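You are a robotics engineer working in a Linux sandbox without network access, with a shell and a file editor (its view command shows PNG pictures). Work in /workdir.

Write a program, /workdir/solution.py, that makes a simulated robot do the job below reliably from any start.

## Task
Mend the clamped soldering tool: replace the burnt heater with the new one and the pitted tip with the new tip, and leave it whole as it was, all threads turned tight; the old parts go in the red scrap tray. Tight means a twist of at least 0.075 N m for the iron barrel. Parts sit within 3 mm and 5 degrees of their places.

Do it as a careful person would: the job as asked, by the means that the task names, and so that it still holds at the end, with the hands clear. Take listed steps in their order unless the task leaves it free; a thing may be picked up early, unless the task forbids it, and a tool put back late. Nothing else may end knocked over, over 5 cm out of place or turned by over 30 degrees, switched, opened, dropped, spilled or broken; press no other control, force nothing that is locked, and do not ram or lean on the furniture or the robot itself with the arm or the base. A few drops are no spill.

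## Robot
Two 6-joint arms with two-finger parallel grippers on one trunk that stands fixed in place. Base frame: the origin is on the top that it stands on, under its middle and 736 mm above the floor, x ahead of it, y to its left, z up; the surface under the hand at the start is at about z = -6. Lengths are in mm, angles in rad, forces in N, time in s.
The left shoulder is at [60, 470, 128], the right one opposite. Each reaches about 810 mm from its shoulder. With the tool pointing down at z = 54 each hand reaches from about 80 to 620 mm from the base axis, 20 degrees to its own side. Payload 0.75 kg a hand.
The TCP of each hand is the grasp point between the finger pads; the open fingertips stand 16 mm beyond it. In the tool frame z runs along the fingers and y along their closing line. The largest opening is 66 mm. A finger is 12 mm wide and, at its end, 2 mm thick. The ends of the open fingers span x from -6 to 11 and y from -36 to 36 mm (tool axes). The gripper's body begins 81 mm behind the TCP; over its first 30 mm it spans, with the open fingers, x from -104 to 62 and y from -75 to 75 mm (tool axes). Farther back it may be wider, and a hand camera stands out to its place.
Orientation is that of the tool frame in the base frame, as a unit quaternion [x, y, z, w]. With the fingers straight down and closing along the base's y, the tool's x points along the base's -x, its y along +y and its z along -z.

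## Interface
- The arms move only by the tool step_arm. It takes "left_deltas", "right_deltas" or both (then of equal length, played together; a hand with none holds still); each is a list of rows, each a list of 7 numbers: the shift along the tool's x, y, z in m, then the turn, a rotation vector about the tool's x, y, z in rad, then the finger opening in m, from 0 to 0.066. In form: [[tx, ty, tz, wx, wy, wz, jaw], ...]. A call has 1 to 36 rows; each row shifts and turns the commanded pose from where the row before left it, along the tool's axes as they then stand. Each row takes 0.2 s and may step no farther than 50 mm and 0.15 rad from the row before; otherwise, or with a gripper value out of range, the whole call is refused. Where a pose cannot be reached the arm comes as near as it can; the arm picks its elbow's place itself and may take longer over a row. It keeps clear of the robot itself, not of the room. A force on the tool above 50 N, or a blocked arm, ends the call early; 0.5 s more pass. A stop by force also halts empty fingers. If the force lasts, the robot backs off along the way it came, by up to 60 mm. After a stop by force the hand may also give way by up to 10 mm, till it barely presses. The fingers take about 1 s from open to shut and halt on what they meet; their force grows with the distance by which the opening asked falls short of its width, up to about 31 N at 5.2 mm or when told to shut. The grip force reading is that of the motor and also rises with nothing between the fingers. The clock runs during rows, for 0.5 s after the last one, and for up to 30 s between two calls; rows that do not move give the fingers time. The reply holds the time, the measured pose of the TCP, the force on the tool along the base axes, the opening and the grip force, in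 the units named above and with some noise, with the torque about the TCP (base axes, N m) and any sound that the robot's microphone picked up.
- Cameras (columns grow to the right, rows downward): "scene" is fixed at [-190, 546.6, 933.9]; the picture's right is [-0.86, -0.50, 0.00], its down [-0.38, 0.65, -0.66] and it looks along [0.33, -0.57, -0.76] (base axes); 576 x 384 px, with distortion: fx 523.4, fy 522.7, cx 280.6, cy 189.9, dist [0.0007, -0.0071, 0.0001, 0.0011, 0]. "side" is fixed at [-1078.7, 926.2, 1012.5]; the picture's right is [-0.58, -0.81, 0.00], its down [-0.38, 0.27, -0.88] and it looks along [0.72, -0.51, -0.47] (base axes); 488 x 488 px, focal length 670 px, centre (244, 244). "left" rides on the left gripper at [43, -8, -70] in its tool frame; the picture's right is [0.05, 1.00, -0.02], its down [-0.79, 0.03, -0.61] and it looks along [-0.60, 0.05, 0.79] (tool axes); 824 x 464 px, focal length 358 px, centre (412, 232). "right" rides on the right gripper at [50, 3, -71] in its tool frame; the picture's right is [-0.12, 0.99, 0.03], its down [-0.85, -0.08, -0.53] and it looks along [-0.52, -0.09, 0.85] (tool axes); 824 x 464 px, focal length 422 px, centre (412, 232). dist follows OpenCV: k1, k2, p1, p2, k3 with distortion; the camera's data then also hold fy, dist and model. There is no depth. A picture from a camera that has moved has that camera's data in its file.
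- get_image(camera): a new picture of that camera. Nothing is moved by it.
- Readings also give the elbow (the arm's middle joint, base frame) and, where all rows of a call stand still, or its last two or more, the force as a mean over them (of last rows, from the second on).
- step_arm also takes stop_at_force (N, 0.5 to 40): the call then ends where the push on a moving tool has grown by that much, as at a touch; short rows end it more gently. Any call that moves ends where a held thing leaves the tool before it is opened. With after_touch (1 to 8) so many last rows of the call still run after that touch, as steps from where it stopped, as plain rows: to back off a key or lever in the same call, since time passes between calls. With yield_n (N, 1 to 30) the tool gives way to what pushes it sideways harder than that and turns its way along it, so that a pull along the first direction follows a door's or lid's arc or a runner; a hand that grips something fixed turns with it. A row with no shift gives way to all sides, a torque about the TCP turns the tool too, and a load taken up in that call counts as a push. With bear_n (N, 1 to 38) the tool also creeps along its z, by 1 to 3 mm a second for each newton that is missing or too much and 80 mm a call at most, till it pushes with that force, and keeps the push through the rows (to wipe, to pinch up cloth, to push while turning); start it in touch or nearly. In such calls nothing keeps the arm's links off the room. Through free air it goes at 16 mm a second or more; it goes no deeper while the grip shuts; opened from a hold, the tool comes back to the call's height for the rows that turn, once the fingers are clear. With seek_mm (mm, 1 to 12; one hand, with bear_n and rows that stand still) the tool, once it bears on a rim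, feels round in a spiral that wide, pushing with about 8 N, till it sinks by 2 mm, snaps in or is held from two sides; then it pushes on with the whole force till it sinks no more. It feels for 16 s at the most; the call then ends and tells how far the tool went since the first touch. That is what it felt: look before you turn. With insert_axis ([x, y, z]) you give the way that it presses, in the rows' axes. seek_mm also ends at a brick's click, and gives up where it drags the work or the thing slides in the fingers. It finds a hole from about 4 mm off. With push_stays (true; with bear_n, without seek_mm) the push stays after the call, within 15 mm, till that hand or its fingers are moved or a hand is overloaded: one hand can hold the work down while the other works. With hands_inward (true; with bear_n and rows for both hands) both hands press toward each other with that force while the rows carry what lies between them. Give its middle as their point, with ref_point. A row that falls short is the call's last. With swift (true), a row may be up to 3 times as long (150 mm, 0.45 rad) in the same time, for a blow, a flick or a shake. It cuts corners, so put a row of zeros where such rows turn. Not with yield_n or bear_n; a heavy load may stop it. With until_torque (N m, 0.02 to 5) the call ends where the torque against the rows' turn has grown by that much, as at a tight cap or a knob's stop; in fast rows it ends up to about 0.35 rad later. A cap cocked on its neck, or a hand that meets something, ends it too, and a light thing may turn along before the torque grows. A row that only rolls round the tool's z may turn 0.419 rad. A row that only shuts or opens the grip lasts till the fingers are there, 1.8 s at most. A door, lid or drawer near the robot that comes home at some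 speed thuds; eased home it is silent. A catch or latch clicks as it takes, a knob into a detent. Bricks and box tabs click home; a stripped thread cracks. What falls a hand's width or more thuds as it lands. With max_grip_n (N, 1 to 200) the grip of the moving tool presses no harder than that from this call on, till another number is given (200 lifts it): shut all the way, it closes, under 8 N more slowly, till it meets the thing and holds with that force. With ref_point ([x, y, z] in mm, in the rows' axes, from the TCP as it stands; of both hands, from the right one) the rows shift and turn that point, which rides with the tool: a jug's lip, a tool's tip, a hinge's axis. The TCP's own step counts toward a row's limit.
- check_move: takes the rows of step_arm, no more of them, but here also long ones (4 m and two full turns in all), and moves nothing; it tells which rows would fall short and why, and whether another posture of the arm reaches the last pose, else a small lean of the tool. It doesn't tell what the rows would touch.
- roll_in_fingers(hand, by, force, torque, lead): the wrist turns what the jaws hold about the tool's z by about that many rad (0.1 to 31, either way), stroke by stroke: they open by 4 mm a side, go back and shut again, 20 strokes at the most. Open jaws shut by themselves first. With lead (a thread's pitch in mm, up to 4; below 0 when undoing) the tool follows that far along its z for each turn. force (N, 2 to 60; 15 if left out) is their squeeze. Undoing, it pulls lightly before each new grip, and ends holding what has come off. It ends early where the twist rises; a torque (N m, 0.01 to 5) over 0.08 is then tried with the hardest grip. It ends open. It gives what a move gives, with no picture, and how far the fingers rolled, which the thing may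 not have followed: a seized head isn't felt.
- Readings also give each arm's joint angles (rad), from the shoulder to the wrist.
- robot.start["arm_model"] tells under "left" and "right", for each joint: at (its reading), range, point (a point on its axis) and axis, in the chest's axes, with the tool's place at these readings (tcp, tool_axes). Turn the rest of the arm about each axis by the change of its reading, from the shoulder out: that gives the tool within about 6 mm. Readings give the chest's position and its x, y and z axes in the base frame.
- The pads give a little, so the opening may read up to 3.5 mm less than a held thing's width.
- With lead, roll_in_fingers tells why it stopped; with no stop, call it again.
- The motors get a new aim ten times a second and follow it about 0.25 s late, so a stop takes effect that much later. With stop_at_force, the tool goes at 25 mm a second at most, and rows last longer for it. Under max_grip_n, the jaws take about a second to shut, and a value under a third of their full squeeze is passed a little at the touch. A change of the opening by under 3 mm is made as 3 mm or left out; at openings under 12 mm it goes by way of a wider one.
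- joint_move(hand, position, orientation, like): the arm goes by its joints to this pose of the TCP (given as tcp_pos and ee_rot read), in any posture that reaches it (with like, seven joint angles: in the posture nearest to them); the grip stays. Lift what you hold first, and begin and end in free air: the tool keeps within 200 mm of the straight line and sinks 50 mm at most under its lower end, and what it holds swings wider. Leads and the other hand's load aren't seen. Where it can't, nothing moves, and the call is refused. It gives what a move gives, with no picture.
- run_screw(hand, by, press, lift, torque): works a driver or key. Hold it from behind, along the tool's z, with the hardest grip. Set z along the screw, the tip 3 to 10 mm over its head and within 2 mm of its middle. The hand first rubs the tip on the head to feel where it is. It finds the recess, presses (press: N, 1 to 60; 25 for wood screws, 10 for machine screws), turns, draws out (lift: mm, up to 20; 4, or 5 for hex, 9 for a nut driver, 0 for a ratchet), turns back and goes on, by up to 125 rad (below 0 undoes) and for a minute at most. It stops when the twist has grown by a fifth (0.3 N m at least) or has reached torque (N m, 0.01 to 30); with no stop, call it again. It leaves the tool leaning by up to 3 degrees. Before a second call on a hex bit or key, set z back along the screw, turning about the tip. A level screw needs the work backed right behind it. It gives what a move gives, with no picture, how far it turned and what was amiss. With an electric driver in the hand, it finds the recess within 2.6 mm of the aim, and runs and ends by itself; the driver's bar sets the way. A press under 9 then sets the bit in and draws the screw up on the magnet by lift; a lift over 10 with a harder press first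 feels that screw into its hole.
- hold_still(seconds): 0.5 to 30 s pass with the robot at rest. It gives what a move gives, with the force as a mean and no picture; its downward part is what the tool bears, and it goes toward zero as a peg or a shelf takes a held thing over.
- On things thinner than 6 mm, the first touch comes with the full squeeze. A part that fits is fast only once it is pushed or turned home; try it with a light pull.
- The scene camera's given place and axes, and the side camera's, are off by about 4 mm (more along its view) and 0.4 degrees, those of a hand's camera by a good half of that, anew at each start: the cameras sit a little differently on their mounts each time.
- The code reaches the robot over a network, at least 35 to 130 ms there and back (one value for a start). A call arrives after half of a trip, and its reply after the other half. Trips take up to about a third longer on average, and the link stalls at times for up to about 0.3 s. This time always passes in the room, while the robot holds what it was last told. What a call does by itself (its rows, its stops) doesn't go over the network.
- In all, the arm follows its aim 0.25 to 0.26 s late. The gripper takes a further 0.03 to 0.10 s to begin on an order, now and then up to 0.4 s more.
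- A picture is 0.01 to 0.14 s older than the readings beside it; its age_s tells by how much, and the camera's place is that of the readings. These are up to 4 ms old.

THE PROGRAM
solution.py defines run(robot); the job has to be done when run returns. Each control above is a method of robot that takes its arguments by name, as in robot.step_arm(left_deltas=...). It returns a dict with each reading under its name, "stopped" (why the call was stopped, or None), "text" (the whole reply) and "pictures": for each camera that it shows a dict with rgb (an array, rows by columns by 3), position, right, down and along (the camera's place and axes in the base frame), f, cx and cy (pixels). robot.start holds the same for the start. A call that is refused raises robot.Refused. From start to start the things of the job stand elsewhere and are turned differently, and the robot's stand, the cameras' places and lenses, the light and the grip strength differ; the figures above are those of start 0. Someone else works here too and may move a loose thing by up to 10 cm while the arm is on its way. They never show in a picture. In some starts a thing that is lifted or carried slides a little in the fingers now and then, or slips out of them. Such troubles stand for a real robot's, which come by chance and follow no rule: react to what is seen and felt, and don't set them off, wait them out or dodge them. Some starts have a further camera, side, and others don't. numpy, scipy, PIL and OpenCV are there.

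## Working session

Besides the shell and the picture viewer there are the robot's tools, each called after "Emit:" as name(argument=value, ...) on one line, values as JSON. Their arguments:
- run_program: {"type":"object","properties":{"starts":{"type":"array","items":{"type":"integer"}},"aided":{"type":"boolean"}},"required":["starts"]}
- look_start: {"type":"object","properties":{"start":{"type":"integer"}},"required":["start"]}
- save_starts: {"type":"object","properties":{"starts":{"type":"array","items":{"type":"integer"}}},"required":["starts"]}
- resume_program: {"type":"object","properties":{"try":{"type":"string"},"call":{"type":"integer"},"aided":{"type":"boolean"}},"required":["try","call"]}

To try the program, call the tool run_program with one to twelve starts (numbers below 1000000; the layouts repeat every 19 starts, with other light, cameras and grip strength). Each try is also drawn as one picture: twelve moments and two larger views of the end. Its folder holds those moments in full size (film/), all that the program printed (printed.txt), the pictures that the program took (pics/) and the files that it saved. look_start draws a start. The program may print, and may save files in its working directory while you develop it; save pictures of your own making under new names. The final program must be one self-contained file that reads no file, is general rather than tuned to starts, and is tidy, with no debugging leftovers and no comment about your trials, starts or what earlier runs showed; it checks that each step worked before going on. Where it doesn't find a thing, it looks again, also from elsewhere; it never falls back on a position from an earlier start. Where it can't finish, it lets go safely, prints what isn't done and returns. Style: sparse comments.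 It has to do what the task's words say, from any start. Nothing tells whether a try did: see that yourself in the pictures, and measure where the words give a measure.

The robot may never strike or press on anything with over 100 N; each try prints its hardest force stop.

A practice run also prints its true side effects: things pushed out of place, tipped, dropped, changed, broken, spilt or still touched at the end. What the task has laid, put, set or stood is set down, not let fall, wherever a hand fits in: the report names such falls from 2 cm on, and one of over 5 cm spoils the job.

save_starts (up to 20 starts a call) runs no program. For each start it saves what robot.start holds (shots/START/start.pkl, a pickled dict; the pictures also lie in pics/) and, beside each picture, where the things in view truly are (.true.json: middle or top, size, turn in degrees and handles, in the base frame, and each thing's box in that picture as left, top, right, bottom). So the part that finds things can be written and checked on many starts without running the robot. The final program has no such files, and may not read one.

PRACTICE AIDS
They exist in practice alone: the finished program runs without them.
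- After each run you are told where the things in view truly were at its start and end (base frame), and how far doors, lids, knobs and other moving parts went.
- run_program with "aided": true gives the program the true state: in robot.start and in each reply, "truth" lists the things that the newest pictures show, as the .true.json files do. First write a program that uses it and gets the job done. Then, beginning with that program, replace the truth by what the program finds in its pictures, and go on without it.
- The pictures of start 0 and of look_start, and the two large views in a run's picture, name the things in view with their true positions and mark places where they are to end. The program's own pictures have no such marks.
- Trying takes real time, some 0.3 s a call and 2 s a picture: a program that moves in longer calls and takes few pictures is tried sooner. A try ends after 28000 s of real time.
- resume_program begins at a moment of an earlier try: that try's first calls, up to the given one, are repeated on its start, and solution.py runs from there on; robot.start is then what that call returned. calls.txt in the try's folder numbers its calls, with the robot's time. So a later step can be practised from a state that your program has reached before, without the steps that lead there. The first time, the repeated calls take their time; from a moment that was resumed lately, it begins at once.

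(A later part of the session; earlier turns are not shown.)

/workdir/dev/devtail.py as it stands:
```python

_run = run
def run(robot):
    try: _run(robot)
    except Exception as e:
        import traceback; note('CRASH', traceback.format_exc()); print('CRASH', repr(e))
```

Emit:
run_program(starts=[52,60,65,66,67,68])

```text
start 52: the program ran to its end; ended at 282 s after 230 calls; force stops 0; side effects: iron barrel is still touched; picture: runs/025_start52/film.png
truly, at the start (base frame, mm): new tip middle [64.0, 119.0, 37.0], turned 109.0 degrees; new heater middle [72.0, 163.0, 40.0], turned -124.0 degrees; iron barrel middle [99.0, -68.0, 166.0], turned -94.0 degrees; red scrap tray top [35.0, -284.0, 1.0], turned -93.0 degrees; unplugged cord middle [208.0, -268.0, 2.0]; loose mains plug middle [359.0, -465.0, 5.0], turned -69.0 degrees; red scrap tray middle [35.0, -284.0, 8.0], turned -93.0 degrees
truly, at the end (base frame, mm): new tip middle [64.0, 119.0, 37.0], turned 109.0 degrees; new heater middle [72.0, 163.0, 40.0], turned -124.0 degrees; iron barrel middle [79.0, -253.0, 336.0], turned 123.0 degrees; burnt heater middle [99.0, -68.0, 164.0], turned -94.0 degrees; pitted tip middle [99.0, -68.0, 194.0], turned -133.0 degrees; red scrap tray top [35.0, -284.0, 1.0], turned -93.0 degrees; red scrap tray middle [35.0, -284.0, 8.0], turned -93.0 degrees; spares block middle [50.0, 145.0, 12.0], turned -124.0 degrees; unplugged cord middle [208.0, -268.0, 2.0]
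CRASH KeyError(<<run_path>.Arm object at 0x7f0b00d37c50>)

start 60: the program ran to its end; ended at 178 s after 150 calls; force stops 0; side effects: iron barrel is still touched; picture: runs/025_start60/film.png
truly, at the start (base frame, mm): new tip middle [56.0, 148.0, 38.0], turned 4.0 degrees; new heater middle [80.0, 191.0, 41.0], turned -116.0 degrees; iron barrel middle [155.0, 111.0, 176.0], turned -85.0 degrees; red scrap tray top [124.0, -112.0, -1.0], turned -85.0 degrees; soldering iron leaflet middle [375.0, 273.0, 134.0], turned -98.0 degrees; loose mains plug middle [427.0, -245.0, 3.0], turned -44.0 degrees; spares block middle [60.0, 169.0, 11.0], turned -116.0 degrees
truly, at the end (base frame, mm): new tip middle [56.0, 148.0, 38.0], turned 4.0 degrees; new heater middle [80.0, 191.0, 41.0], turned -116.0 degrees; iron barrel middle [107.0, 290.0, 333.0], turned 149.0 degrees; burnt heater middle [155.0, 111.0, 173.0], turned -85.0 degrees; pitted tip middle [155.0, 111.0, 205.0], turned -97.0 degrees; red scrap tray top [124.0, -112.0, -1.0], turned -85.0 degrees; spares block middle [60.0, 169.0, 11.0], turned -116.0 degrees; red scrap tray middle [124.0, -112.0, 5.0], turned -85.0 degrees; soldering iron leaflet middle [375.0, 273.0, 134.0], turned -98.0 degrees; unplugged cord middle [261.0, -81.0, 0.0]; loose mains plug middle [427.0, -245.0, 3.0], turned -44.0 degrees
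CRASH KeyError(<<run_path>.Arm object at 0x7f87c4c2e7b0>)

start 65: the program ran to its end; ended at 256 s after 220 calls; force stops 1, the hardest at 50 N; side effects: iron barrel is still touched; picture: runs/025_start65/film.png
truly, at the start (base frame, mm): new tip middle [251.0, 127.0, 41.0], turned 136.0 degrees; new heater middle [252.0, 191.0, 43.0], turned -110.0 degrees; iron barrel middle [184.0, 27.0, 185.0], turned -89.0 degrees; pitted tip middle [184.0, 27.0, 217.0], turned -89.0 degrees; red scrap tray top [137.0, -193.0, -1.0], turned -89.0 degrees; spares block middle [233.0, 166.0, 12.0], turned -110.0 degrees; unplugged cord middle [295.0, -169.0, 0.0]; soldering iron leaflet middle [479.0, 43.0, 119.0], turned -71.0 degrees; red scrap tray middle [137.0, -193.0, 6.0], turned -89.0 degrees; loose mains plug middle [383.0, -404.0, 3.0], turned -92.0 degrees
truly, at the end (base frame, mm): new tip middle [251.0, 127.0, 41.0], turned 136.0 degrees; new heater middle [252.0, 191.0, 43.0], turned -110.0 degrees; iron barrel middle [114.0, 235.0, 340.0], turned -62.0 degrees; burnt heater middle [184.0, 27.0, 183.0], turned -89.0 degrees; pitted tip middle [184.0, 27.0, 217.0], turned -102.0 degrees; red scrap tray top [137.0, -193.0, -1.0], turned -89.0 degrees; red scrap tray middle [137.0, -193.0, 6.0], turned -89.0 degrees; spares block middle [233.0, 166.0, 12.0], turned -110.0 degrees; unplugged cord middle [295.0, -169.0, 0.0]
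CRASH KeyError(<<run_path>.Arm object at 0x7fa40c2067b0>)

start 66: the program ran to its end; ended at 212 s after 175 calls; force stops 0; side effects: iron barrel is still touched; picture: runs/025_start66/film.png
truly, at the start (base frame, mm): new tip middle [4.0, 135.0, 34.0], turned 149.0 degrees; new heater middle [13.0, 173.0, 36.0], turned -103.0 degrees; iron barrel middle [121.0, 41.0, 166.0], turned -94.0 degrees; red scrap tray top [56.0, -175.0, -3.0], turned -94.0 degrees; soldering iron leaflet middle [380.0, 206.0, 125.0], turned -101.0 degrees; unplugged cord middle [195.0, -170.0, -3.0]; red scrap tray middle [56.0, -175.0, 4.0], turned -94.0 degrees; spares block middle [-1.0, 148.0, 8.0], turned -103.0 degrees; loose mains plug middle [304.0, -393.0, 0.0], turned -63.0 degrees
truly, at the end (base frame, mm): new tip middle [4.0, 135.0, 34.0], turned 149.0 degrees; new heater middle [13.0, 173.0, 36.0], turned -103.0 degrees; iron barrel middle [92.0, 227.0, 334.0], turned -63.0 degrees; burnt heater middle [121.0, 41.0, 163.0], turned -94.0 degrees; pitted tip middle [121.0, 42.0, 194.0], turned -76.0 degrees; red scrap tray top [56.0, -175.0, -3.0], turned -94.0 degrees; red scrap tray middle [56.0, -175.0, 4.0], turned -94.0 degrees; spares block middle [-1.0, 148.0, 8.0], turned -103.0 degrees; unplugged cord middle [195.0, -170.0, -3.0]; soldering iron leaflet middle [380.0, 206.0, 125.0], turned -101.0 degrees; loose mains plug middle [304.0, -393.0, 0.0], turned -63.0 degrees
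CRASH KeyError(<<run_path>.Arm object at 0x7fc61c7f27b0>)

start 67: the program ran to its end; ended at 227 s after 196 calls; force stops 0; side effects: iron barrel is still touched; picture: runs/025_start67/film.png
truly, at the start (base frame, mm): new tip middle [259.0, 216.0, 32.0], turned -128.0 degrees; new heater middle [289.0, 246.0, 35.0], turned -124.0 degrees; iron barrel middle [158.0, 10.0, 163.0], turned -94.0 degrees; red scrap tray top [91.0, -205.0, -5.0], turned -94.0 degrees; loose mains plug middle [335.0, -423.0, -1.0], turned -92.0 degrees; spares block middle [267.0, 228.0, 7.0], turned -124.0 degrees; soldering iron leaflet middle [482.0, -19.0, 121.0], turned -95.0 degrees; unplugged cord middle [261.0, -185.0, -4.0]
truly, at the end (base frame, mm): new tip middle [259.0, 216.0, 32.0], turned -128.0 degrees; new heater middle [289.0, 246.0, 35.0], turned -124.0 degrees; iron barrel middle [103.0, 231.0, 334.0], turned 133.0 degrees; burnt heater middle [158.0, 10.0, 161.0], turned -94.0 degrees; pitted tip middle [158.0, 10.0, 191.0], turned -132.0 degrees; red scrap tray top [91.0, -205.0, -5.0], turned -94.0 degrees; red scrap tray middle [91.0, -205.0, 2.0], turned -94.0 degrees; unplugged cord middle [261.0, -185.0, -4.0]; spares block middle [267.0, 228.0, 7.0], turned -124.0 degrees; loose mains plug middle [335.0, -423.0, -1.0], turned -92.0 degrees
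CRASH KeyError(<<run_path>.Arm object at 0x7f02ae82e7b0>)

start 68: the program ran to its end; ended at 203 s after 178 calls; force stops 0; side effects: iron barrel is still touched; picture: runs/025_start68/film.png
truly, at the start (base frame, mm): new tip middle [198.0, 117.0, 42.0], turned -97.0 degrees; new heater middle [209.0, 179.0, 44.0], turned -100.0 degrees; iron barrel middle [152.0, 0.0, 175.0], turned -95.0 degrees; red scrap tray top [85.0, -215.0, 4.0], turned -95.0 degrees; soldering iron leaflet middle [438.0, 114.0, 131.0], turned -93.0 degrees; unplugged cord middle [223.0, -212.0, 5.0]; spares block middle [197.0, 154.0, 15.0], turned -100.0 degrees; loose mains plug middle [367.0, -403.0, 8.0], turned -57.0 degrees; red scrap tray middle [85.0, -215.0, 11.0], turned -95.0 degrees
truly, at the end (base frame, mm): new tip middle [198.0, 117.0, 42.0], turned -97.0 degrees; new heater middle [209.0, 179.0, 44.0], turned -100.0 degrees; iron barrel middle [99.0, -234.0, 335.0], turned -55.0 degrees; burnt heater middle [153.0, 0.0, 172.0], turned -94.0 degrees; pitted tip middle [153.0, -1.0, 203.0], turned -131.0 degrees; red scrap tray top [85.0, -215.0, 4.0], turned -95.0 degrees; red scrap tray middle [85.0, -215.0, 11.0], turned -95.0 degrees; spares block middle [197.0, 154.0, 15.0], turned -100.0 degrees; unplugged cord middle [223.0, -212.0, 5.0]; soldering iron leaflet middle [438.0, 114.0, 131.0], turned -93.0 degrees; loose mains plug middle [367.0, -403.0, 8.0], turned -57.0 degrees
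CRASH KeyError(<<run_path>.Arm object at 0x7f18fa56bc50>)
```

```bash
cd /workdir; ls; ls dev dev/src; wc -l dev/src/*; df -h /workdir | tail -1; cat dev/build.sh; cat dev/ed.py
```

```text
__pycache__
dev
pics
runs
shots
solution.py
start0
dev:
an1.py
build.sh
cam.py
cl.py
common.py
devlib.py
devtail.py
ed.py
lg.sh
lib0.py
list.py
logm.py
m0.png
m1.png
m2.png
mont.py
p1.py
p2.py
p3.py
p4.py
p5.py
p6.py
rect.py
replay.py
side.py
sm.sh
src
src_ctx2
src_ctx3
sv.py
t1.py
t10.py
t11.py
t12.py
t13.py
t14.py
t15.py
t16.py
t17.py
t2.py
t3.py
t4.py
t5.py
t6.py
t7.py
t8.py
t9.py
tr.sh
x1.py
x2.py
x3.py
x4.py

dev/src:
a_head.py
b_view.py
c_solid.py
d_parts.py
e_world.py
f_arm.py
g_room.py
m_bench.py
n_job.py
o_repair.py
   62 dev/src/a_head.py
  125 dev/src/b_view.py
  192 dev/src/c_solid.py
   15 dev/src/d_parts.py
  127 dev/src/e_world.py
  284 dev/src/f_arm.py
  101 dev/src/g_room.py
  194 dev/src/m_bench.py
  278 dev/src/n_job.py
  285 dev/src/o_repair.py
 1663 total
/dev/vda        252G  9.6G   72G  12% /
#!/bin/bash
# build.sh [extra.py] : dev build;  build.sh final : clean build
cd /workdir/dev
if [ "$1" = final ]; then cat src/[a-y]_*.py | grep -v '# dev$' > ../solution.py
else cat src/a_head.py devlib.py $(ls src/[b-y]_*.py) $1 devtail.py > ../solution.py; fi
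python3 -m py_compile ../solution.py
def sub(f,a,b):
    f='/workdir/dev/'+(f if '.' in f else __import__('glob').glob('src/'+f+'_*')[0]); s=open(f).read(); assert s.count(a)==1,(f,a,s.count(a)); open(f,'w').write(s.replace(a,b))
def block(f,start,end,new):
    f='/workdir/dev/'+(f if '.' in f else __import__('glob').glob('src/'+f+'_*')[0]); s=open(f).read(); assert s.count(start)==1,(f,start,s.count(start)); i=s.index(start); j=s.index(end,i+len(start)) if end else len(s)
    open(f,'w').write(s[:i]+new+s[j:])
```

```bash
cd /workdir/dev/src; cat n_job*
```

```text
class Handling(Bench):
    """Taking parts up and setting them down."""

    def seat(self, part, rise=0.5):
        """Expect a part in its place on the iron, where it can lean a little."""
        part.put(self.iron.at(0), 30, 0.03)
        self.world.learn(lambda: part.at(7) - self.iron.at(7), np.diag([0.3, 0.3, rise]) ** 2)
        self.forget(part)
        self.stack.append(part)

    def rise(self, part):
        return float((part.at(0) - self.iron.at(0))[2])

    def approach(self, arm, things, height, tool, jaw, backs=(90, 35)):
        """Bring the open fingers round the last of these things, looking on the way."""
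        part, arm.jaw = things[-1], 66.0
        for back in backs:
            arm.move(part.at(height) - tool @ (PINCH + UP * back), tool)
            if part not in self.observe(arm, things):
                return False
            arm.jaw = jaw
        arm.move(part.at(height) - tool @ PINCH, tool, 8)
        for _ in range(3):
            self.observe(arm, things)
            before = arm.pose()[0]
            if arm.settle(part.at(height), tool, (0.9, 1.5, 0.02), PINCH, tries=5) and norm(arm.pose()[0] - before) < 3:
                break
        return True

    def back_off(self, arm, jaw, back=70):
        position, tool = arm.pose()
        arm.release(jaw)
        arm.move(position - tool[:, 2] * back, tool, 12)

    def seize(self, arm, part):
        """Grip a part; tells whether the opening fits it."""
        guess = part.guess()
        arm.grip(0, max_grip_n=200)
        note("seize", part.name, arm.opening)  # dev
        position, tool = arm.pose()
        height = (position + tool @ PINCH - guess.foot) @ guess.axis / guess.size
        width = 2 * guess.size * np.interp(height - 5, part.solid.heights, part.solid.radii)
        if not 0.8 * width - 1.2 < arm.opening < width + 1.5:
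            return False
        part.put(guess.foot, 0.7, 0.015, guess.axis, arm)
        if part in self.lying:
            part.blur(3.0, 0.08)
            self.world.learn(lambda: np.array([arm.held_point(h)[1] for h in (0, 80)]), 0.2 * np.eye(2))
        arm.load, arm.width = part, arm.opening
        return True

    def draw_out(self, arm, depth, clear):
        part, (position, tool) = arm.load, arm.pose()
        if not arm.drive(position + UP * depth, tool, 32):
            return False
        self.forget(part)
        part.solid = Solid(part.solid.profile)
        arm.move(position + UP * clear, tool, 10)
        self.check_hold(arm)
        self.home(arm)
        return True

    def check_hold(self, arm):
        """See how the load lies in the fingers now: it may have slid or swung."""
        part, view = arm.load, arm.look()
        part.blur((0.5, 0.2, 0.5), (0.015, 0.005, 0.015))
        if arm.sight(part, view, self.stack):
            return True
        (position, tool), guess, screens = arm.pose(), part.guess(), [thing.guess() for thing in self.stack]
        pinch = position + tool @ PINCH
        poses = [(guess.at(by), guess.axis) for by in (-18, -12, -6, 6, 12)]
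        poses += [(pinch + spin @ (guess.foot - pinch), spin @ guess.axis)
                  for spin in (turn(tool[:, 1] * by) for by in np.arange(-5, 6) * 0.16)]
        best = max((locate(view, Sighting(part.solid, *pose, guess.size), 3, 0.05, screens, tries=3) for pose in poses),
                   key=lambda seen: seen.match)
        note("swung", best.match, best.axis @ tool, view=view, seen=[best])  # dev
        if best.match < 0.55 or best.showing(view, screens) < PLAIN:
            return False
        part.put(best.foot, 2.0, 0.05, best.axis, arm)
        return arm.sight(part, view, self.stack)

    def watch(self, arm, height, worker=()):
        """Put a hand where its camera sees the iron level, clear of the worker's poses and from another side."""
        place, facing = self.iron.at(height), worker[0][1][:, 1] if worker else UP
        poses = [(0.2 * back - 12 * abs(heading(self.facing(arm) + by) @ facing) + 4 * abs(by),
                  place - heading(self.facing(arm) + by) * back, lean(self.facing(arm) + by, 0.8))
                 for by in (-0.4, -0.2, 0, 0.2, 0.4) for back in (80, 110, 140, 170)]
        hands = [hand_balls(*pose, 30) + (0, 0, 0, 8) for pose in worker]
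        arm.jaw = 66.0
        arm.move(*self.choose(arm, poses, np.vstack([self.obstacles(arm)] + hands), 66))
        self.observe(arm, self.stack)

    def carry(self, arm, end, tool, pace=20):
        """Bring the load's lower end to a place, with the load upright."""
        tool = arm.upright(tool)
        arm.move(end - tool @ arm.held_point(arm.load.low), tool, pace)

    def pull(self, arm, part):
        """Take the top part off the iron."""
        for side in (0, 0.4, -0.4, 0):
            tool = self.stance(arm, part.at(part.grip), 0.9, self.stack, side=side)
            if self.approach(arm, self.stack, part.grip, tool, 40) and self.seize(arm, part):
                if self.draw_out(arm, part.depth, 50):
                    return arm
            self.back_off(arm, 40)
            self.seat(part, 3)
        raise Trouble(f"the {part.name} does not come out")

    def fetch(self, part):
        """Take a spare from its block."""
        parts = [part] + [self.tip] * (part is not self.tip)
        for attempt, side in enumerate((0, 0.5, -0.5, 0)):
            arm, found = self.find_spares(parts, attempt)
            if found:
                tool = self.stance(arm, part.at(part.grip), 0.5, [part], side=side)
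                if self.approach(arm, [t for t in parts[::-1] if t in self.standing], part.grip, tool, 30):
                    if self.seize(arm, part) and self.draw_out(arm, part.depth, 80):
                        return arm
                self.back_off(arm, 30)
                self.forget(part)
            self.home(arm)
        raise Trouble(f"the {part.name} could not be taken")

    def fetch_barrel(self):
        """Take the barrel from the table, wherever it stands by now."""
        part, place = self.barrel, self.barrel.at(0)
        for attempt in range(4):
            arm = self.nearest(place)
            if attempt:
                self.find(part, self.look_round(arm, place + UP * 65, 0.2 * attempt - 0.4), place, 130)
            if part in self.standing:
                place = part.at(0)
                tool = self.stance(arm, part.at(part.grip), 0.0, [part], jaw=50)
                if self.approach(arm, [part], part.grip, tool, 50, (110, 70, 30)):
                    if self.seize(arm, part) and self.draw_out(arm, 0, 100):
                        return arm
                self.back_off(arm, 55, 95)
                self.forget(part)
            self.home(arm)
        raise Trouble("the barrel could not be taken")

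    def pick_up(self, arms, part):
        """Take a lying part, with the tool slanted so that it can be held upright afterwards."""
        height, point = min(max(part.grip, 45), 66), np.array([0.0, 0.0, 13.0])
        azimuth = bearing(part.guess().axis)
        costs = {(arm, tilt): 40 * tilt + self.cost(arm, part.at(height) + UP * 12, lean(azimuth, tilt),
                                                   self.obstacles(arm), 30)
                 for arm in arms for tilt in (-0.6, -0.45, -0.3)}
        arm, tilt = min(costs, key=costs.get)
        note("pick", arm.name, tilt, list(costs.values()))  # dev
        tool, arm.jaw = lean(azimuth, tilt), 66.0
        arm.move(level(part.at(height)) + UP * (self.iron.at(100)[2] + 40), lean(azimuth, 0))
        for _ in range(3):
            for above in (90, 50, 25):
                arm.move(part.at(height) + UP * above - tool @ point, tool, 15)
                seen = self.observe(arm, [part])
                arm.jaw = 30.0
            if seen:
                arm.settle(part.at(height) + UP * 18, tool, (1.5, 4, 0.03), point, tries=4)
                arm.drive(part.at(height) - UP * 20 - tool @ point, tool, 0, 3)
                arm.relax()
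                if self.seize(arm, part) and self.draw_out(arm, 0, 240):
                    return arm
            arm.release(50)
        arm.move(arm.pose()[0] + UP * 240, lean(azimuth, 0))
        self.home(arm)
        raise Trouble(f"the {part.name} could not be picked up")

    def find_lost(self, part):
        """Find a part that has slipped: back on the iron, or standing or lying about."""
        place = level(part.at(part.pivot)) + UP * (self.table + 5)
        if norm(level(place - self.iron.at(0))) < 25:
            eye = self.nearest(place)
            self.watch(eye, 60)
            self.seat(part, 8)
            there = eye.sight(part, screens=self.stack[:-1], least=0.6)
            self.home(eye)
            if there:
                return
            self.forget(part)
        for spot in [place] + [place + 190 * heading(np.pi * i / 3) for i in range(6)]:
            for arm in sorted(self.arms, key=lambda arm: norm(spot - arm.base)):
                if 200 < norm(spot - arm.base) < 620:
                    views = self.look_round(arm, spot + UP * 40)
                    self.home(arm)
                    top = spot + UP * 15 * (part is not self.barrel)
                    if self.find(part, views, spot, 130, self.standing + self.lying, False):
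                        return
                    if spot is place and self.find(part, views, top, 50, self.standing):
                        return
        raise Trouble(f"the {part.name} has slipped and is not to be seen")

    def after_slip(self):
        arm = max(self.arms, key=lambda arm: arm.load is not None)
        part, (position, tool) = arm.load, arm.pose()
        arm.load, self.lost = None, part
        self.forget(part)
        part.put(part.at(part.pivot) - UP * part.pivot, 20, 0.01)
        arm.grip(0)
        if arm.opening > 1:
            arm.drive(position - UP * 60, tool, 0, 4)
        self.back_off(arm, 50, 100)
        self.home(arm)
        self.home(self.other(arm))

    def park(self, arm):
        """Stand the barrel on the table; tells whether it is seen standing there."""
        part, spot = arm.load, self.free_spot(arm)
        tool = self.stance(arm, spot + UP * 35, arm.slant())
        self.carry(arm, spot + UP * 90, tool, 30)
        self.check_hold(arm)
        self.carry(arm, spot + UP * 12, tool, 12)
        position, tool = arm.pose()
        arm.drive(position - UP * 30, tool, 0, 3)
        part.put(part.at(0), 2.0, 0.002)
        self.standing.append(part)
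        self.back_off(arm, 55, 95)
        stands = arm.sight(part)
        self.home(arm)
        return stands

    def lay(self, arm, spot, tool):
        """Lower a thin part until it touches, as flat as the hand can hold it, and let go."""
        part = arm.load
        self.check_hold(arm)
        middle = tool @ arm.held_point((part.low + part.high) / 2)
        lowest = min((tool @ point)[2] for point in (arm.held_point(part.low), arm.held_point(part.high), UP * 14))
        position = spot - level(middle) - UP * lowest
        arm.move(position + UP * 45, tool, 20)
        arm.move(position + UP * 12, tool, 10)
        arm.drive(position - UP * 10, tool, 0, 3)
        part.put(spot - UP * part.pivot, 10, 0.01)
        self.back_off(arm, 18, 100)

    def over_tray(self, arm):
        for afresh in (False, True, True):
            self.tray = self.find_patch(TRAY, afresh)
            for _ in range(4):
                middle, views = self.tray.middle, []
                tool = self.stance(arm, middle + UP * 12, -0.25)
                for by in (70, -40, 15):
                    arm.move(middle + UP * 160 - unit(level(tool[:, 0])) * by, tool, 30)
                    views.append(arm.look_past_load())
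                self.tray = Chart(views, middle, 240, 3).patch(TRAY, middle, 130)
                note("tray", self.tray, view=views[-1])  # dev
                if self.tray.match < 0.3:
                    break
                if norm(self.tray.middle - middle) < 20:
                    return level(self.tray.middle) + UP * (self.table + TRAY.top), tool
            self.home(arm)
        raise Trouble("the scrap tray is not to be seen")

    def in_tray(self, part):
        if not (self.tray and part in self.lying):
            return False
        way = part.at(part.pivot) - self.tray.middle
        return abs(way @ self.tray.along) < TRAY.length / 2 and abs(np.cross(way, self.tray.along)[2]) < TRAY.width / 2

    def let_go(self):
        """Set down what is still held, and take the hands away."""
        for arm in sorted(self.arms, key=lambda arm: arm.load is not None):
            try:
                position, tool = arm.pose()
                if not arm.load:
                    self.back_off(arm, 60, 100 * (position[2] < 280))
                elif not arm.drive(level(position) + UP * max(position[2], self.iron.at(135)[2]), tool, 12, 15):
                    self.back_off(arm, 50, 100)
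                self.home(arm)
                if arm.load is self.barrel:
                    self.park(arm)
                elif arm.load:
                    spot = self.free_spot(arm)
                    self.lay(arm, spot, self.stance(arm, spot + UP * 12, -0.25))
                    self.home(arm)
            except Slipped:
                self.after_slip()
```

```bash
cd /workdir/dev/src; cat o_repair*
```

```text
class Repair(Handling):
    def survey(self, arm):
        """Sight the iron and the load with both hands' cameras; tells whether the load was seen."""
        part = arm.load
        held = self.check_hold(arm)
        seen = [self.observe(eye, self.stack + [part]) for eye in (self.other(arm), arm)]
        note("offset", part.at(part.low) - self.iron.at(0), np.degrees(part.guess().axis[:2]), [len(s) for s in seen])  # dev
        return held or part in seen[0] + seen[1]

    def align(self, arm, mouth, tool, within):
        """Bring the load's lower end just over a height on the iron's top part."""
        part = arm.load
        for _ in range(6):
            if not self.survey(arm):
                return False
            before = part.at(part.low)
            done = arm.settle(self.stack[-1].at(mouth), arm.upright(tool), (within, 2.5, 0.03),
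                              arm.held_point(part.low), 4.5)
            if done and norm(part.at(part.low) - before) < 1 + within:
                break
        return True

    def over_iron(self, arm):
        """Tool axes about which the hand can turn the barrel clear of the mast, and axes with which
        its camera looks across the view of the other hand, which comes to watch."""
        def pose(roll, height=25):
            return self.iron.at(height), lean(self.facing(arm), 0, roll)

        def room(poses):
            return min(25, *(gap(hand_balls(*each, 40), MAST) for each in poses))

        eye, stroke, heights = self.other(arm), np.linspace(-1.5, 1.5, 16), (25, 80, 130)
        middle = max(np.arange(-11, 12) / 10, key=lambda roll: room(map(pose, roll + stroke)) - abs(roll))
        across = max(middle + stroke, key=lambda roll: room(pose(roll, height) for height in heights)
                     - 15 * abs(np.cos(self.facing(arm) - roll - self.facing(eye))))
        self.watch(eye, 70, [pose(across, height) for height in heights] + [pose(middle + by) for by in stroke[::3]])
        return pose(middle)[1], pose(across)[1]

    def regrip(self, arm, tool, roll, force):
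        arm.release(40)
        arm.roll(turn_vector(arm.pose()[1].T @ tool)[2] + roll)
        arm.settle(self.iron.at(20), tool @ turn(UP * roll), (0.9, 2.5, 0.02), PINCH)
        arm.grip(0, max_grip_n=force)

    def tip_shows(self, eye):
        view, heater = eye.look(self.other(eye)), self.stack[1].guess()
        tipped, bare = (locate(view, Sighting(Solid(profile, 10.6, 66), heater.foot, heater.axis, heater.size), 2, 0.02)
                        for profile in (COLLAR + [(2.1, 46.9, 0)] + TIP, COLLAR + ROD))
        note("tipped", tipped.match, bare.match, view=view, seen=[tipped])  # dev
        return tipped.match > bare.match

    def lift_off(self, arm, tool):
        """Lift the barrel in stages and centre it each time, since rubbing on the tip would drag that along."""
        self.carry(arm, self.iron.at(18), arm.pose()[1], 4)
        for attempt in range(4):
            for rise in (40, 36, 42) if attempt else (18, 31, 44):
                self.carry(arm, self.iron.at(rise), tool, 20 if rise == 18 else 8)
                for _ in range(2):
                    self.survey(arm)
                    arm.settle(self.iron.at(62), arm.upright(tool), (0.5, 3, 0.02), arm.held_point(62 - rise))
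            self.carry(arm, self.iron.at(72), tool, 5)
            self.survey(arm)
            if self.tip_shows(self.other(arm)):
                return self.carry(arm, self.iron.at(108), tool, 8)
        raise Trouble("the tip sticks in the barrel")

    def unscrew(self):
        arm = self.nearest(self.iron.at(0))
        tool, across = self.over_iron(arm)
        things = self.stack[:0:-1] + [self.iron]
        if not any(self.approach(arm, things, 20, tool, 50, (back, 70, 30)) for back in (112, 130, 100)):
            raise Trouble("lost sight of the iron")
        for stroke in range(16):
            self.regrip(arm, tool, 1.5, 200)
            arm.roll(-3.0)
            position, axes = arm.pose()
            if (stroke >= 4 or self.barrel in self.stack) and arm.drive(position + UP * 5, axes, 4, 3):
                break
        else:
            raise Trouble("the barrel does not come off")
        self.forget(self.barrel)
        self.barrel.put(self.iron.at(9), 2.0, 0.02, holder=arm)
        arm.load, arm.width = self.barrel, 22.0
        if self.iron.solid is WHOLE:
            self.iron.solid = BARE
            self.seat(self.old_heater)
            self.seat(self.old_tip)
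        self.lift_off(arm, across)
        self.survey(arm)
        self.home(self.other(arm))
        self.carry(arm, self.iron.at(112), across)
        self.carry(arm, self.iron.at(115) - heading(self.facing(arm)) * 60, across)
        self.home(arm)
        return arm

    def take(self, part, arms):
        """Take a part from wherever it is, if possible with one of these arms; gives the arm that holds it."""
        if part in self.lying:
            return self.pick_up(arms, part)
        if part is self.barrel:
            return self.unscrew() if self.iron.solid is WHOLE or part in self.stack else self.fetch_barrel()
        return self.pull(arms[0], part) if part in self.stack else self.fetch(part)

    def remove_barrel(self):
        if self.barrel not in self.standing and not self.park(self.take(self.barrel, self.arms)):
            self.lost = self.barrel
        return not self.lost

    def scrap(self, part, aside):
        if not self.in_tray(part):
            arm = self.take(part, [self.nearest(self.find_patch(TRAY, False).middle)])
            spot, tool = self.over_tray(arm)
            self.lay(arm, spot + tool[:, 1] * aside, tool)
            views = self.look_round(arm, spot + UP * 25)
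            self.home(arm)
            self.tray = Chart(views, self.tray.middle, 240, 3).patch(TRAY, spot, 130)
            if not self.find(part, views, level(self.tray.middle) + UP * spot[2], 70, self.lying, False):
                self.lost = part
            note("scrapped", self.in_tray(part), self.tray.match, part.at(part.pivot) - self.tray.middle)  # dev
        return self.in_tray(part)

    def insert(self, arm, mouth, tool, most):
        """Lower the load into or over the top of what stands on the iron; tells whether it went home."""
        part, seat = arm.load, self.stack[-1]
        self.carry(arm, seat.at(mouth) + UP * 11, tool, 10)
        if not self.align(arm, mouth, tool, 0.5):
            return False
        for _ in range(3):
            depth = (part.at(part.low) - seat.at(mouth - 5))[2]
            if depth < 2 or arm.sink(depth) < 1:
                break
        self.survey(arm)
        if norm(level(part.at(mouth) - seat.at(mouth))) > 3 or norm(level(part.at(part.low) - seat.at(mouth))) > 1.8:
            return False
        position, tool = arm.pose()
        if self.rise(part) > 15:
            arm.drive(position - UP * 8, tool, most)
        tool = arm.upright(tool)
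        arm.drive(self.iron.at(part.low - 4) - tool @ arm.held_point(part.low), tool, most)
        return self.survey(arm) and self.rise(part) < 2

    def fit(self, part, mouth, most):
        arm, lift = self.take(part, self.arms), mouth - part.low
        tool = self.stance(arm, self.iron.at(part.grip + lift), arm.slant(), self.stack, jaw=10)
        self.watch(self.other(arm), mouth, [(self.iron.at(part.grip + by), tool) for by in (0, lift + 20)])
        self.carry(arm, self.iron.at(mouth + 25) - 40 * unit(level(tool[:, 2])), tool)
        self.survey(arm)
        for _ in range(6):
            if self.insert(arm, mouth, tool, most):
                break
            position, axes = arm.pose()
            arm.drive(position + UP * (lift + 8 - self.rise(part)), axes, 32)
        else:
            raise Trouble(f"the {part.name} does not go in")
        arm.relax()
        arm.settle(self.iron.at(part.grip), arm.upright(tool), (1.0, 4, 0.04), arm.held_point(part.grip), tries=4)
        self.seat(part, 2)
        self.back_off(arm, 30)
        seen = [self.observe(eye, self.stack) for eye in self.arms]
        note("fitted", self.rise(part), np.degrees(part.guess().axis[:2]), [len(s) for s in seen]); self.robot.tell("new")  # dev
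        self.home(arm)
        self.home(self.other(arm))
        if part not in seen[0] + seen[1]:
            self.lost = part
        return not self.lost and self.rise(part) < 2

    def lower_barrel(self, arm, tool):
        """Lead the mouth of the barrel's sleeve down the tip; tells whether the barrel came down on the thread."""
        part, catches, nudge = self.barrel, 0, np.zeros(3)
        self.carry(arm, self.tip.at(104), tool, 10)
        if not self.align(arm, 96, tool, 1.2):
            return False
        for _ in range(20):
            upright = arm.upright(tool)
            goal = max([-2] + [stage for stage in (22, 40, 54, 72) if stage < self.rise(part) / self.world.size - 7])
            guide = self.tip if goal > 30 else self.iron
            free = arm.drive(guide.at(goal + 28) + nudge - upright @ arm.held_point(28), upright, 4, 6)
            catches = 0 if free else catches + 1
            if not self.survey(arm) or catches > 7:
                return False
            rise = self.rise(part) / self.world.size
            if rise < 7.5:
                return True
            if catches:
                position, axes = arm.pose()
                arm.move(position + UP * 4, axes, 3)
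                self.survey(arm)
                rise += 4
            guide = self.tip if rise > 45 else self.iron
            nudge = heading(2.4 * catches) * min(0.4 * catches, 1.3) * (catches > 1)
            arm.settle(guide.at(rise + 28) + nudge, arm.upright(tool), (0.6, 2.5, 0.025), arm.held_point(28))
        return False

    def put_on_barrel(self):
        arm = self.take(self.barrel, self.arms)
        if arm.opening < 15 or abs(arm.slant()) > 0.25:
            self.park(arm)
            arm = self.fetch_barrel()
        tool, across = self.over_iron(arm)
        self.carry(arm, self.tip.at(108) - 60 * heading(self.facing(arm)), across)
        self.survey(arm)
        for _ in range(3):
            if self.lower_barrel(arm, across):
                return arm, tool
            position, axes = arm.pose()
            arm.move(position + UP * (self.tip.at(108) - self.barrel.at(0))[2], axes, 5)
        raise Trouble("the barrel does not go over the tip")

    def tighten(self, arm):
        """Turn on in small steps; tells whether the twist rose well over what is asked, friction allowed for."""
        twists = []
        for _ in range(50):
            arm.roll(0.012)
            twists.append(arm.wrench[5])
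            if len(twists) > 2 and min(twists[-2:]) > 2.4 * TIGHT:
                note("twist", np.array(twists))  # dev
                return True
        note("twist", np.array(twists))  # dev
        return np.median(twists[-15:]) > 1.8 * TIGHT

    def screw(self):
        arm, tool = self.put_on_barrel()
        eye, part = self.other(arm), self.barrel
        self.seat(part, 4)
        for _ in range(4):
            for _ in range(8):
                self.regrip(arm, tool, -1.5, 18)
                if arm.roll(3.0, 0.25, until_torque=0.12):
                    break
                note("stroke", arm.wrench)  # dev
            self.regrip(arm, tool, -0.3, 200)
            tight = self.tighten(arm)
            arm.grip(50)
            arm.move(self.iron.at(125), tool, 10)
            self.seat(part, 4)
            down = len(self.observe(eye, [self.iron, part])) == 2 and self.rise(part) < 1.2
            note("gap", self.rise(part), tight, down); self.robot.tell("barrel")  # dev
            if tight and down:
                self.home(arm)
                self.home(eye)
                return True
            arm.move(self.iron.at(20) - tool @ PINCH, tool, 10)
            if tight:
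                self.regrip(arm, tool, 1.5, 200)
                arm.roll(-3.0)
        raise Trouble("the barrel does not turn down tight")

    def do(self, step, *arguments):
        """Repeat a step until it is seen to have worked."""
        for _ in range(5):
            if self.lost:
                part, self.lost = self.lost, None
                self.forget(part)
                self.find_lost(part)
            try:
                if step(*arguments):
                    return
            except Slipped:
                note("SLIPPED")  # dev
                self.after_slip()
        raise Trouble("it failed five times over")


def run(robot):
    robot = Spy(robot)  # dev
    job = Repair(robot)
    robot.arms = {a.name: a for a in job.arms}  # dev
    steps = [("taking off the barrel", job.remove_barrel),
             ("scrapping the pitted tip", job.scrap, job.old_tip, 18),
             ("scrapping the burnt heater", job.scrap, job.old_heater, -12),
             ("fitting the new heater", job.fit, job.heater, 10.6, 28),
             ("fitting the new tip", job.fit, job.tip, 73.3, 4),
             ("screwing on the barrel", job.screw)]
    try:
        job.find_iron()
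        while steps:
            job.do(*steps[0][1:])
            note("STEP", steps[0][0]); robot.tell("")  # dev
            steps.pop(0)
        print("The iron is mended.")
    except (Trouble, robot.Refused) as trouble:
        note("TROUBLE", trouble)  # dev
        print(f"Not done: {', '.join(step[0] for step in steps)} ({trouble}).")
        with contextlib.suppress(Trouble, robot.Refused):
            job.let_go()
```

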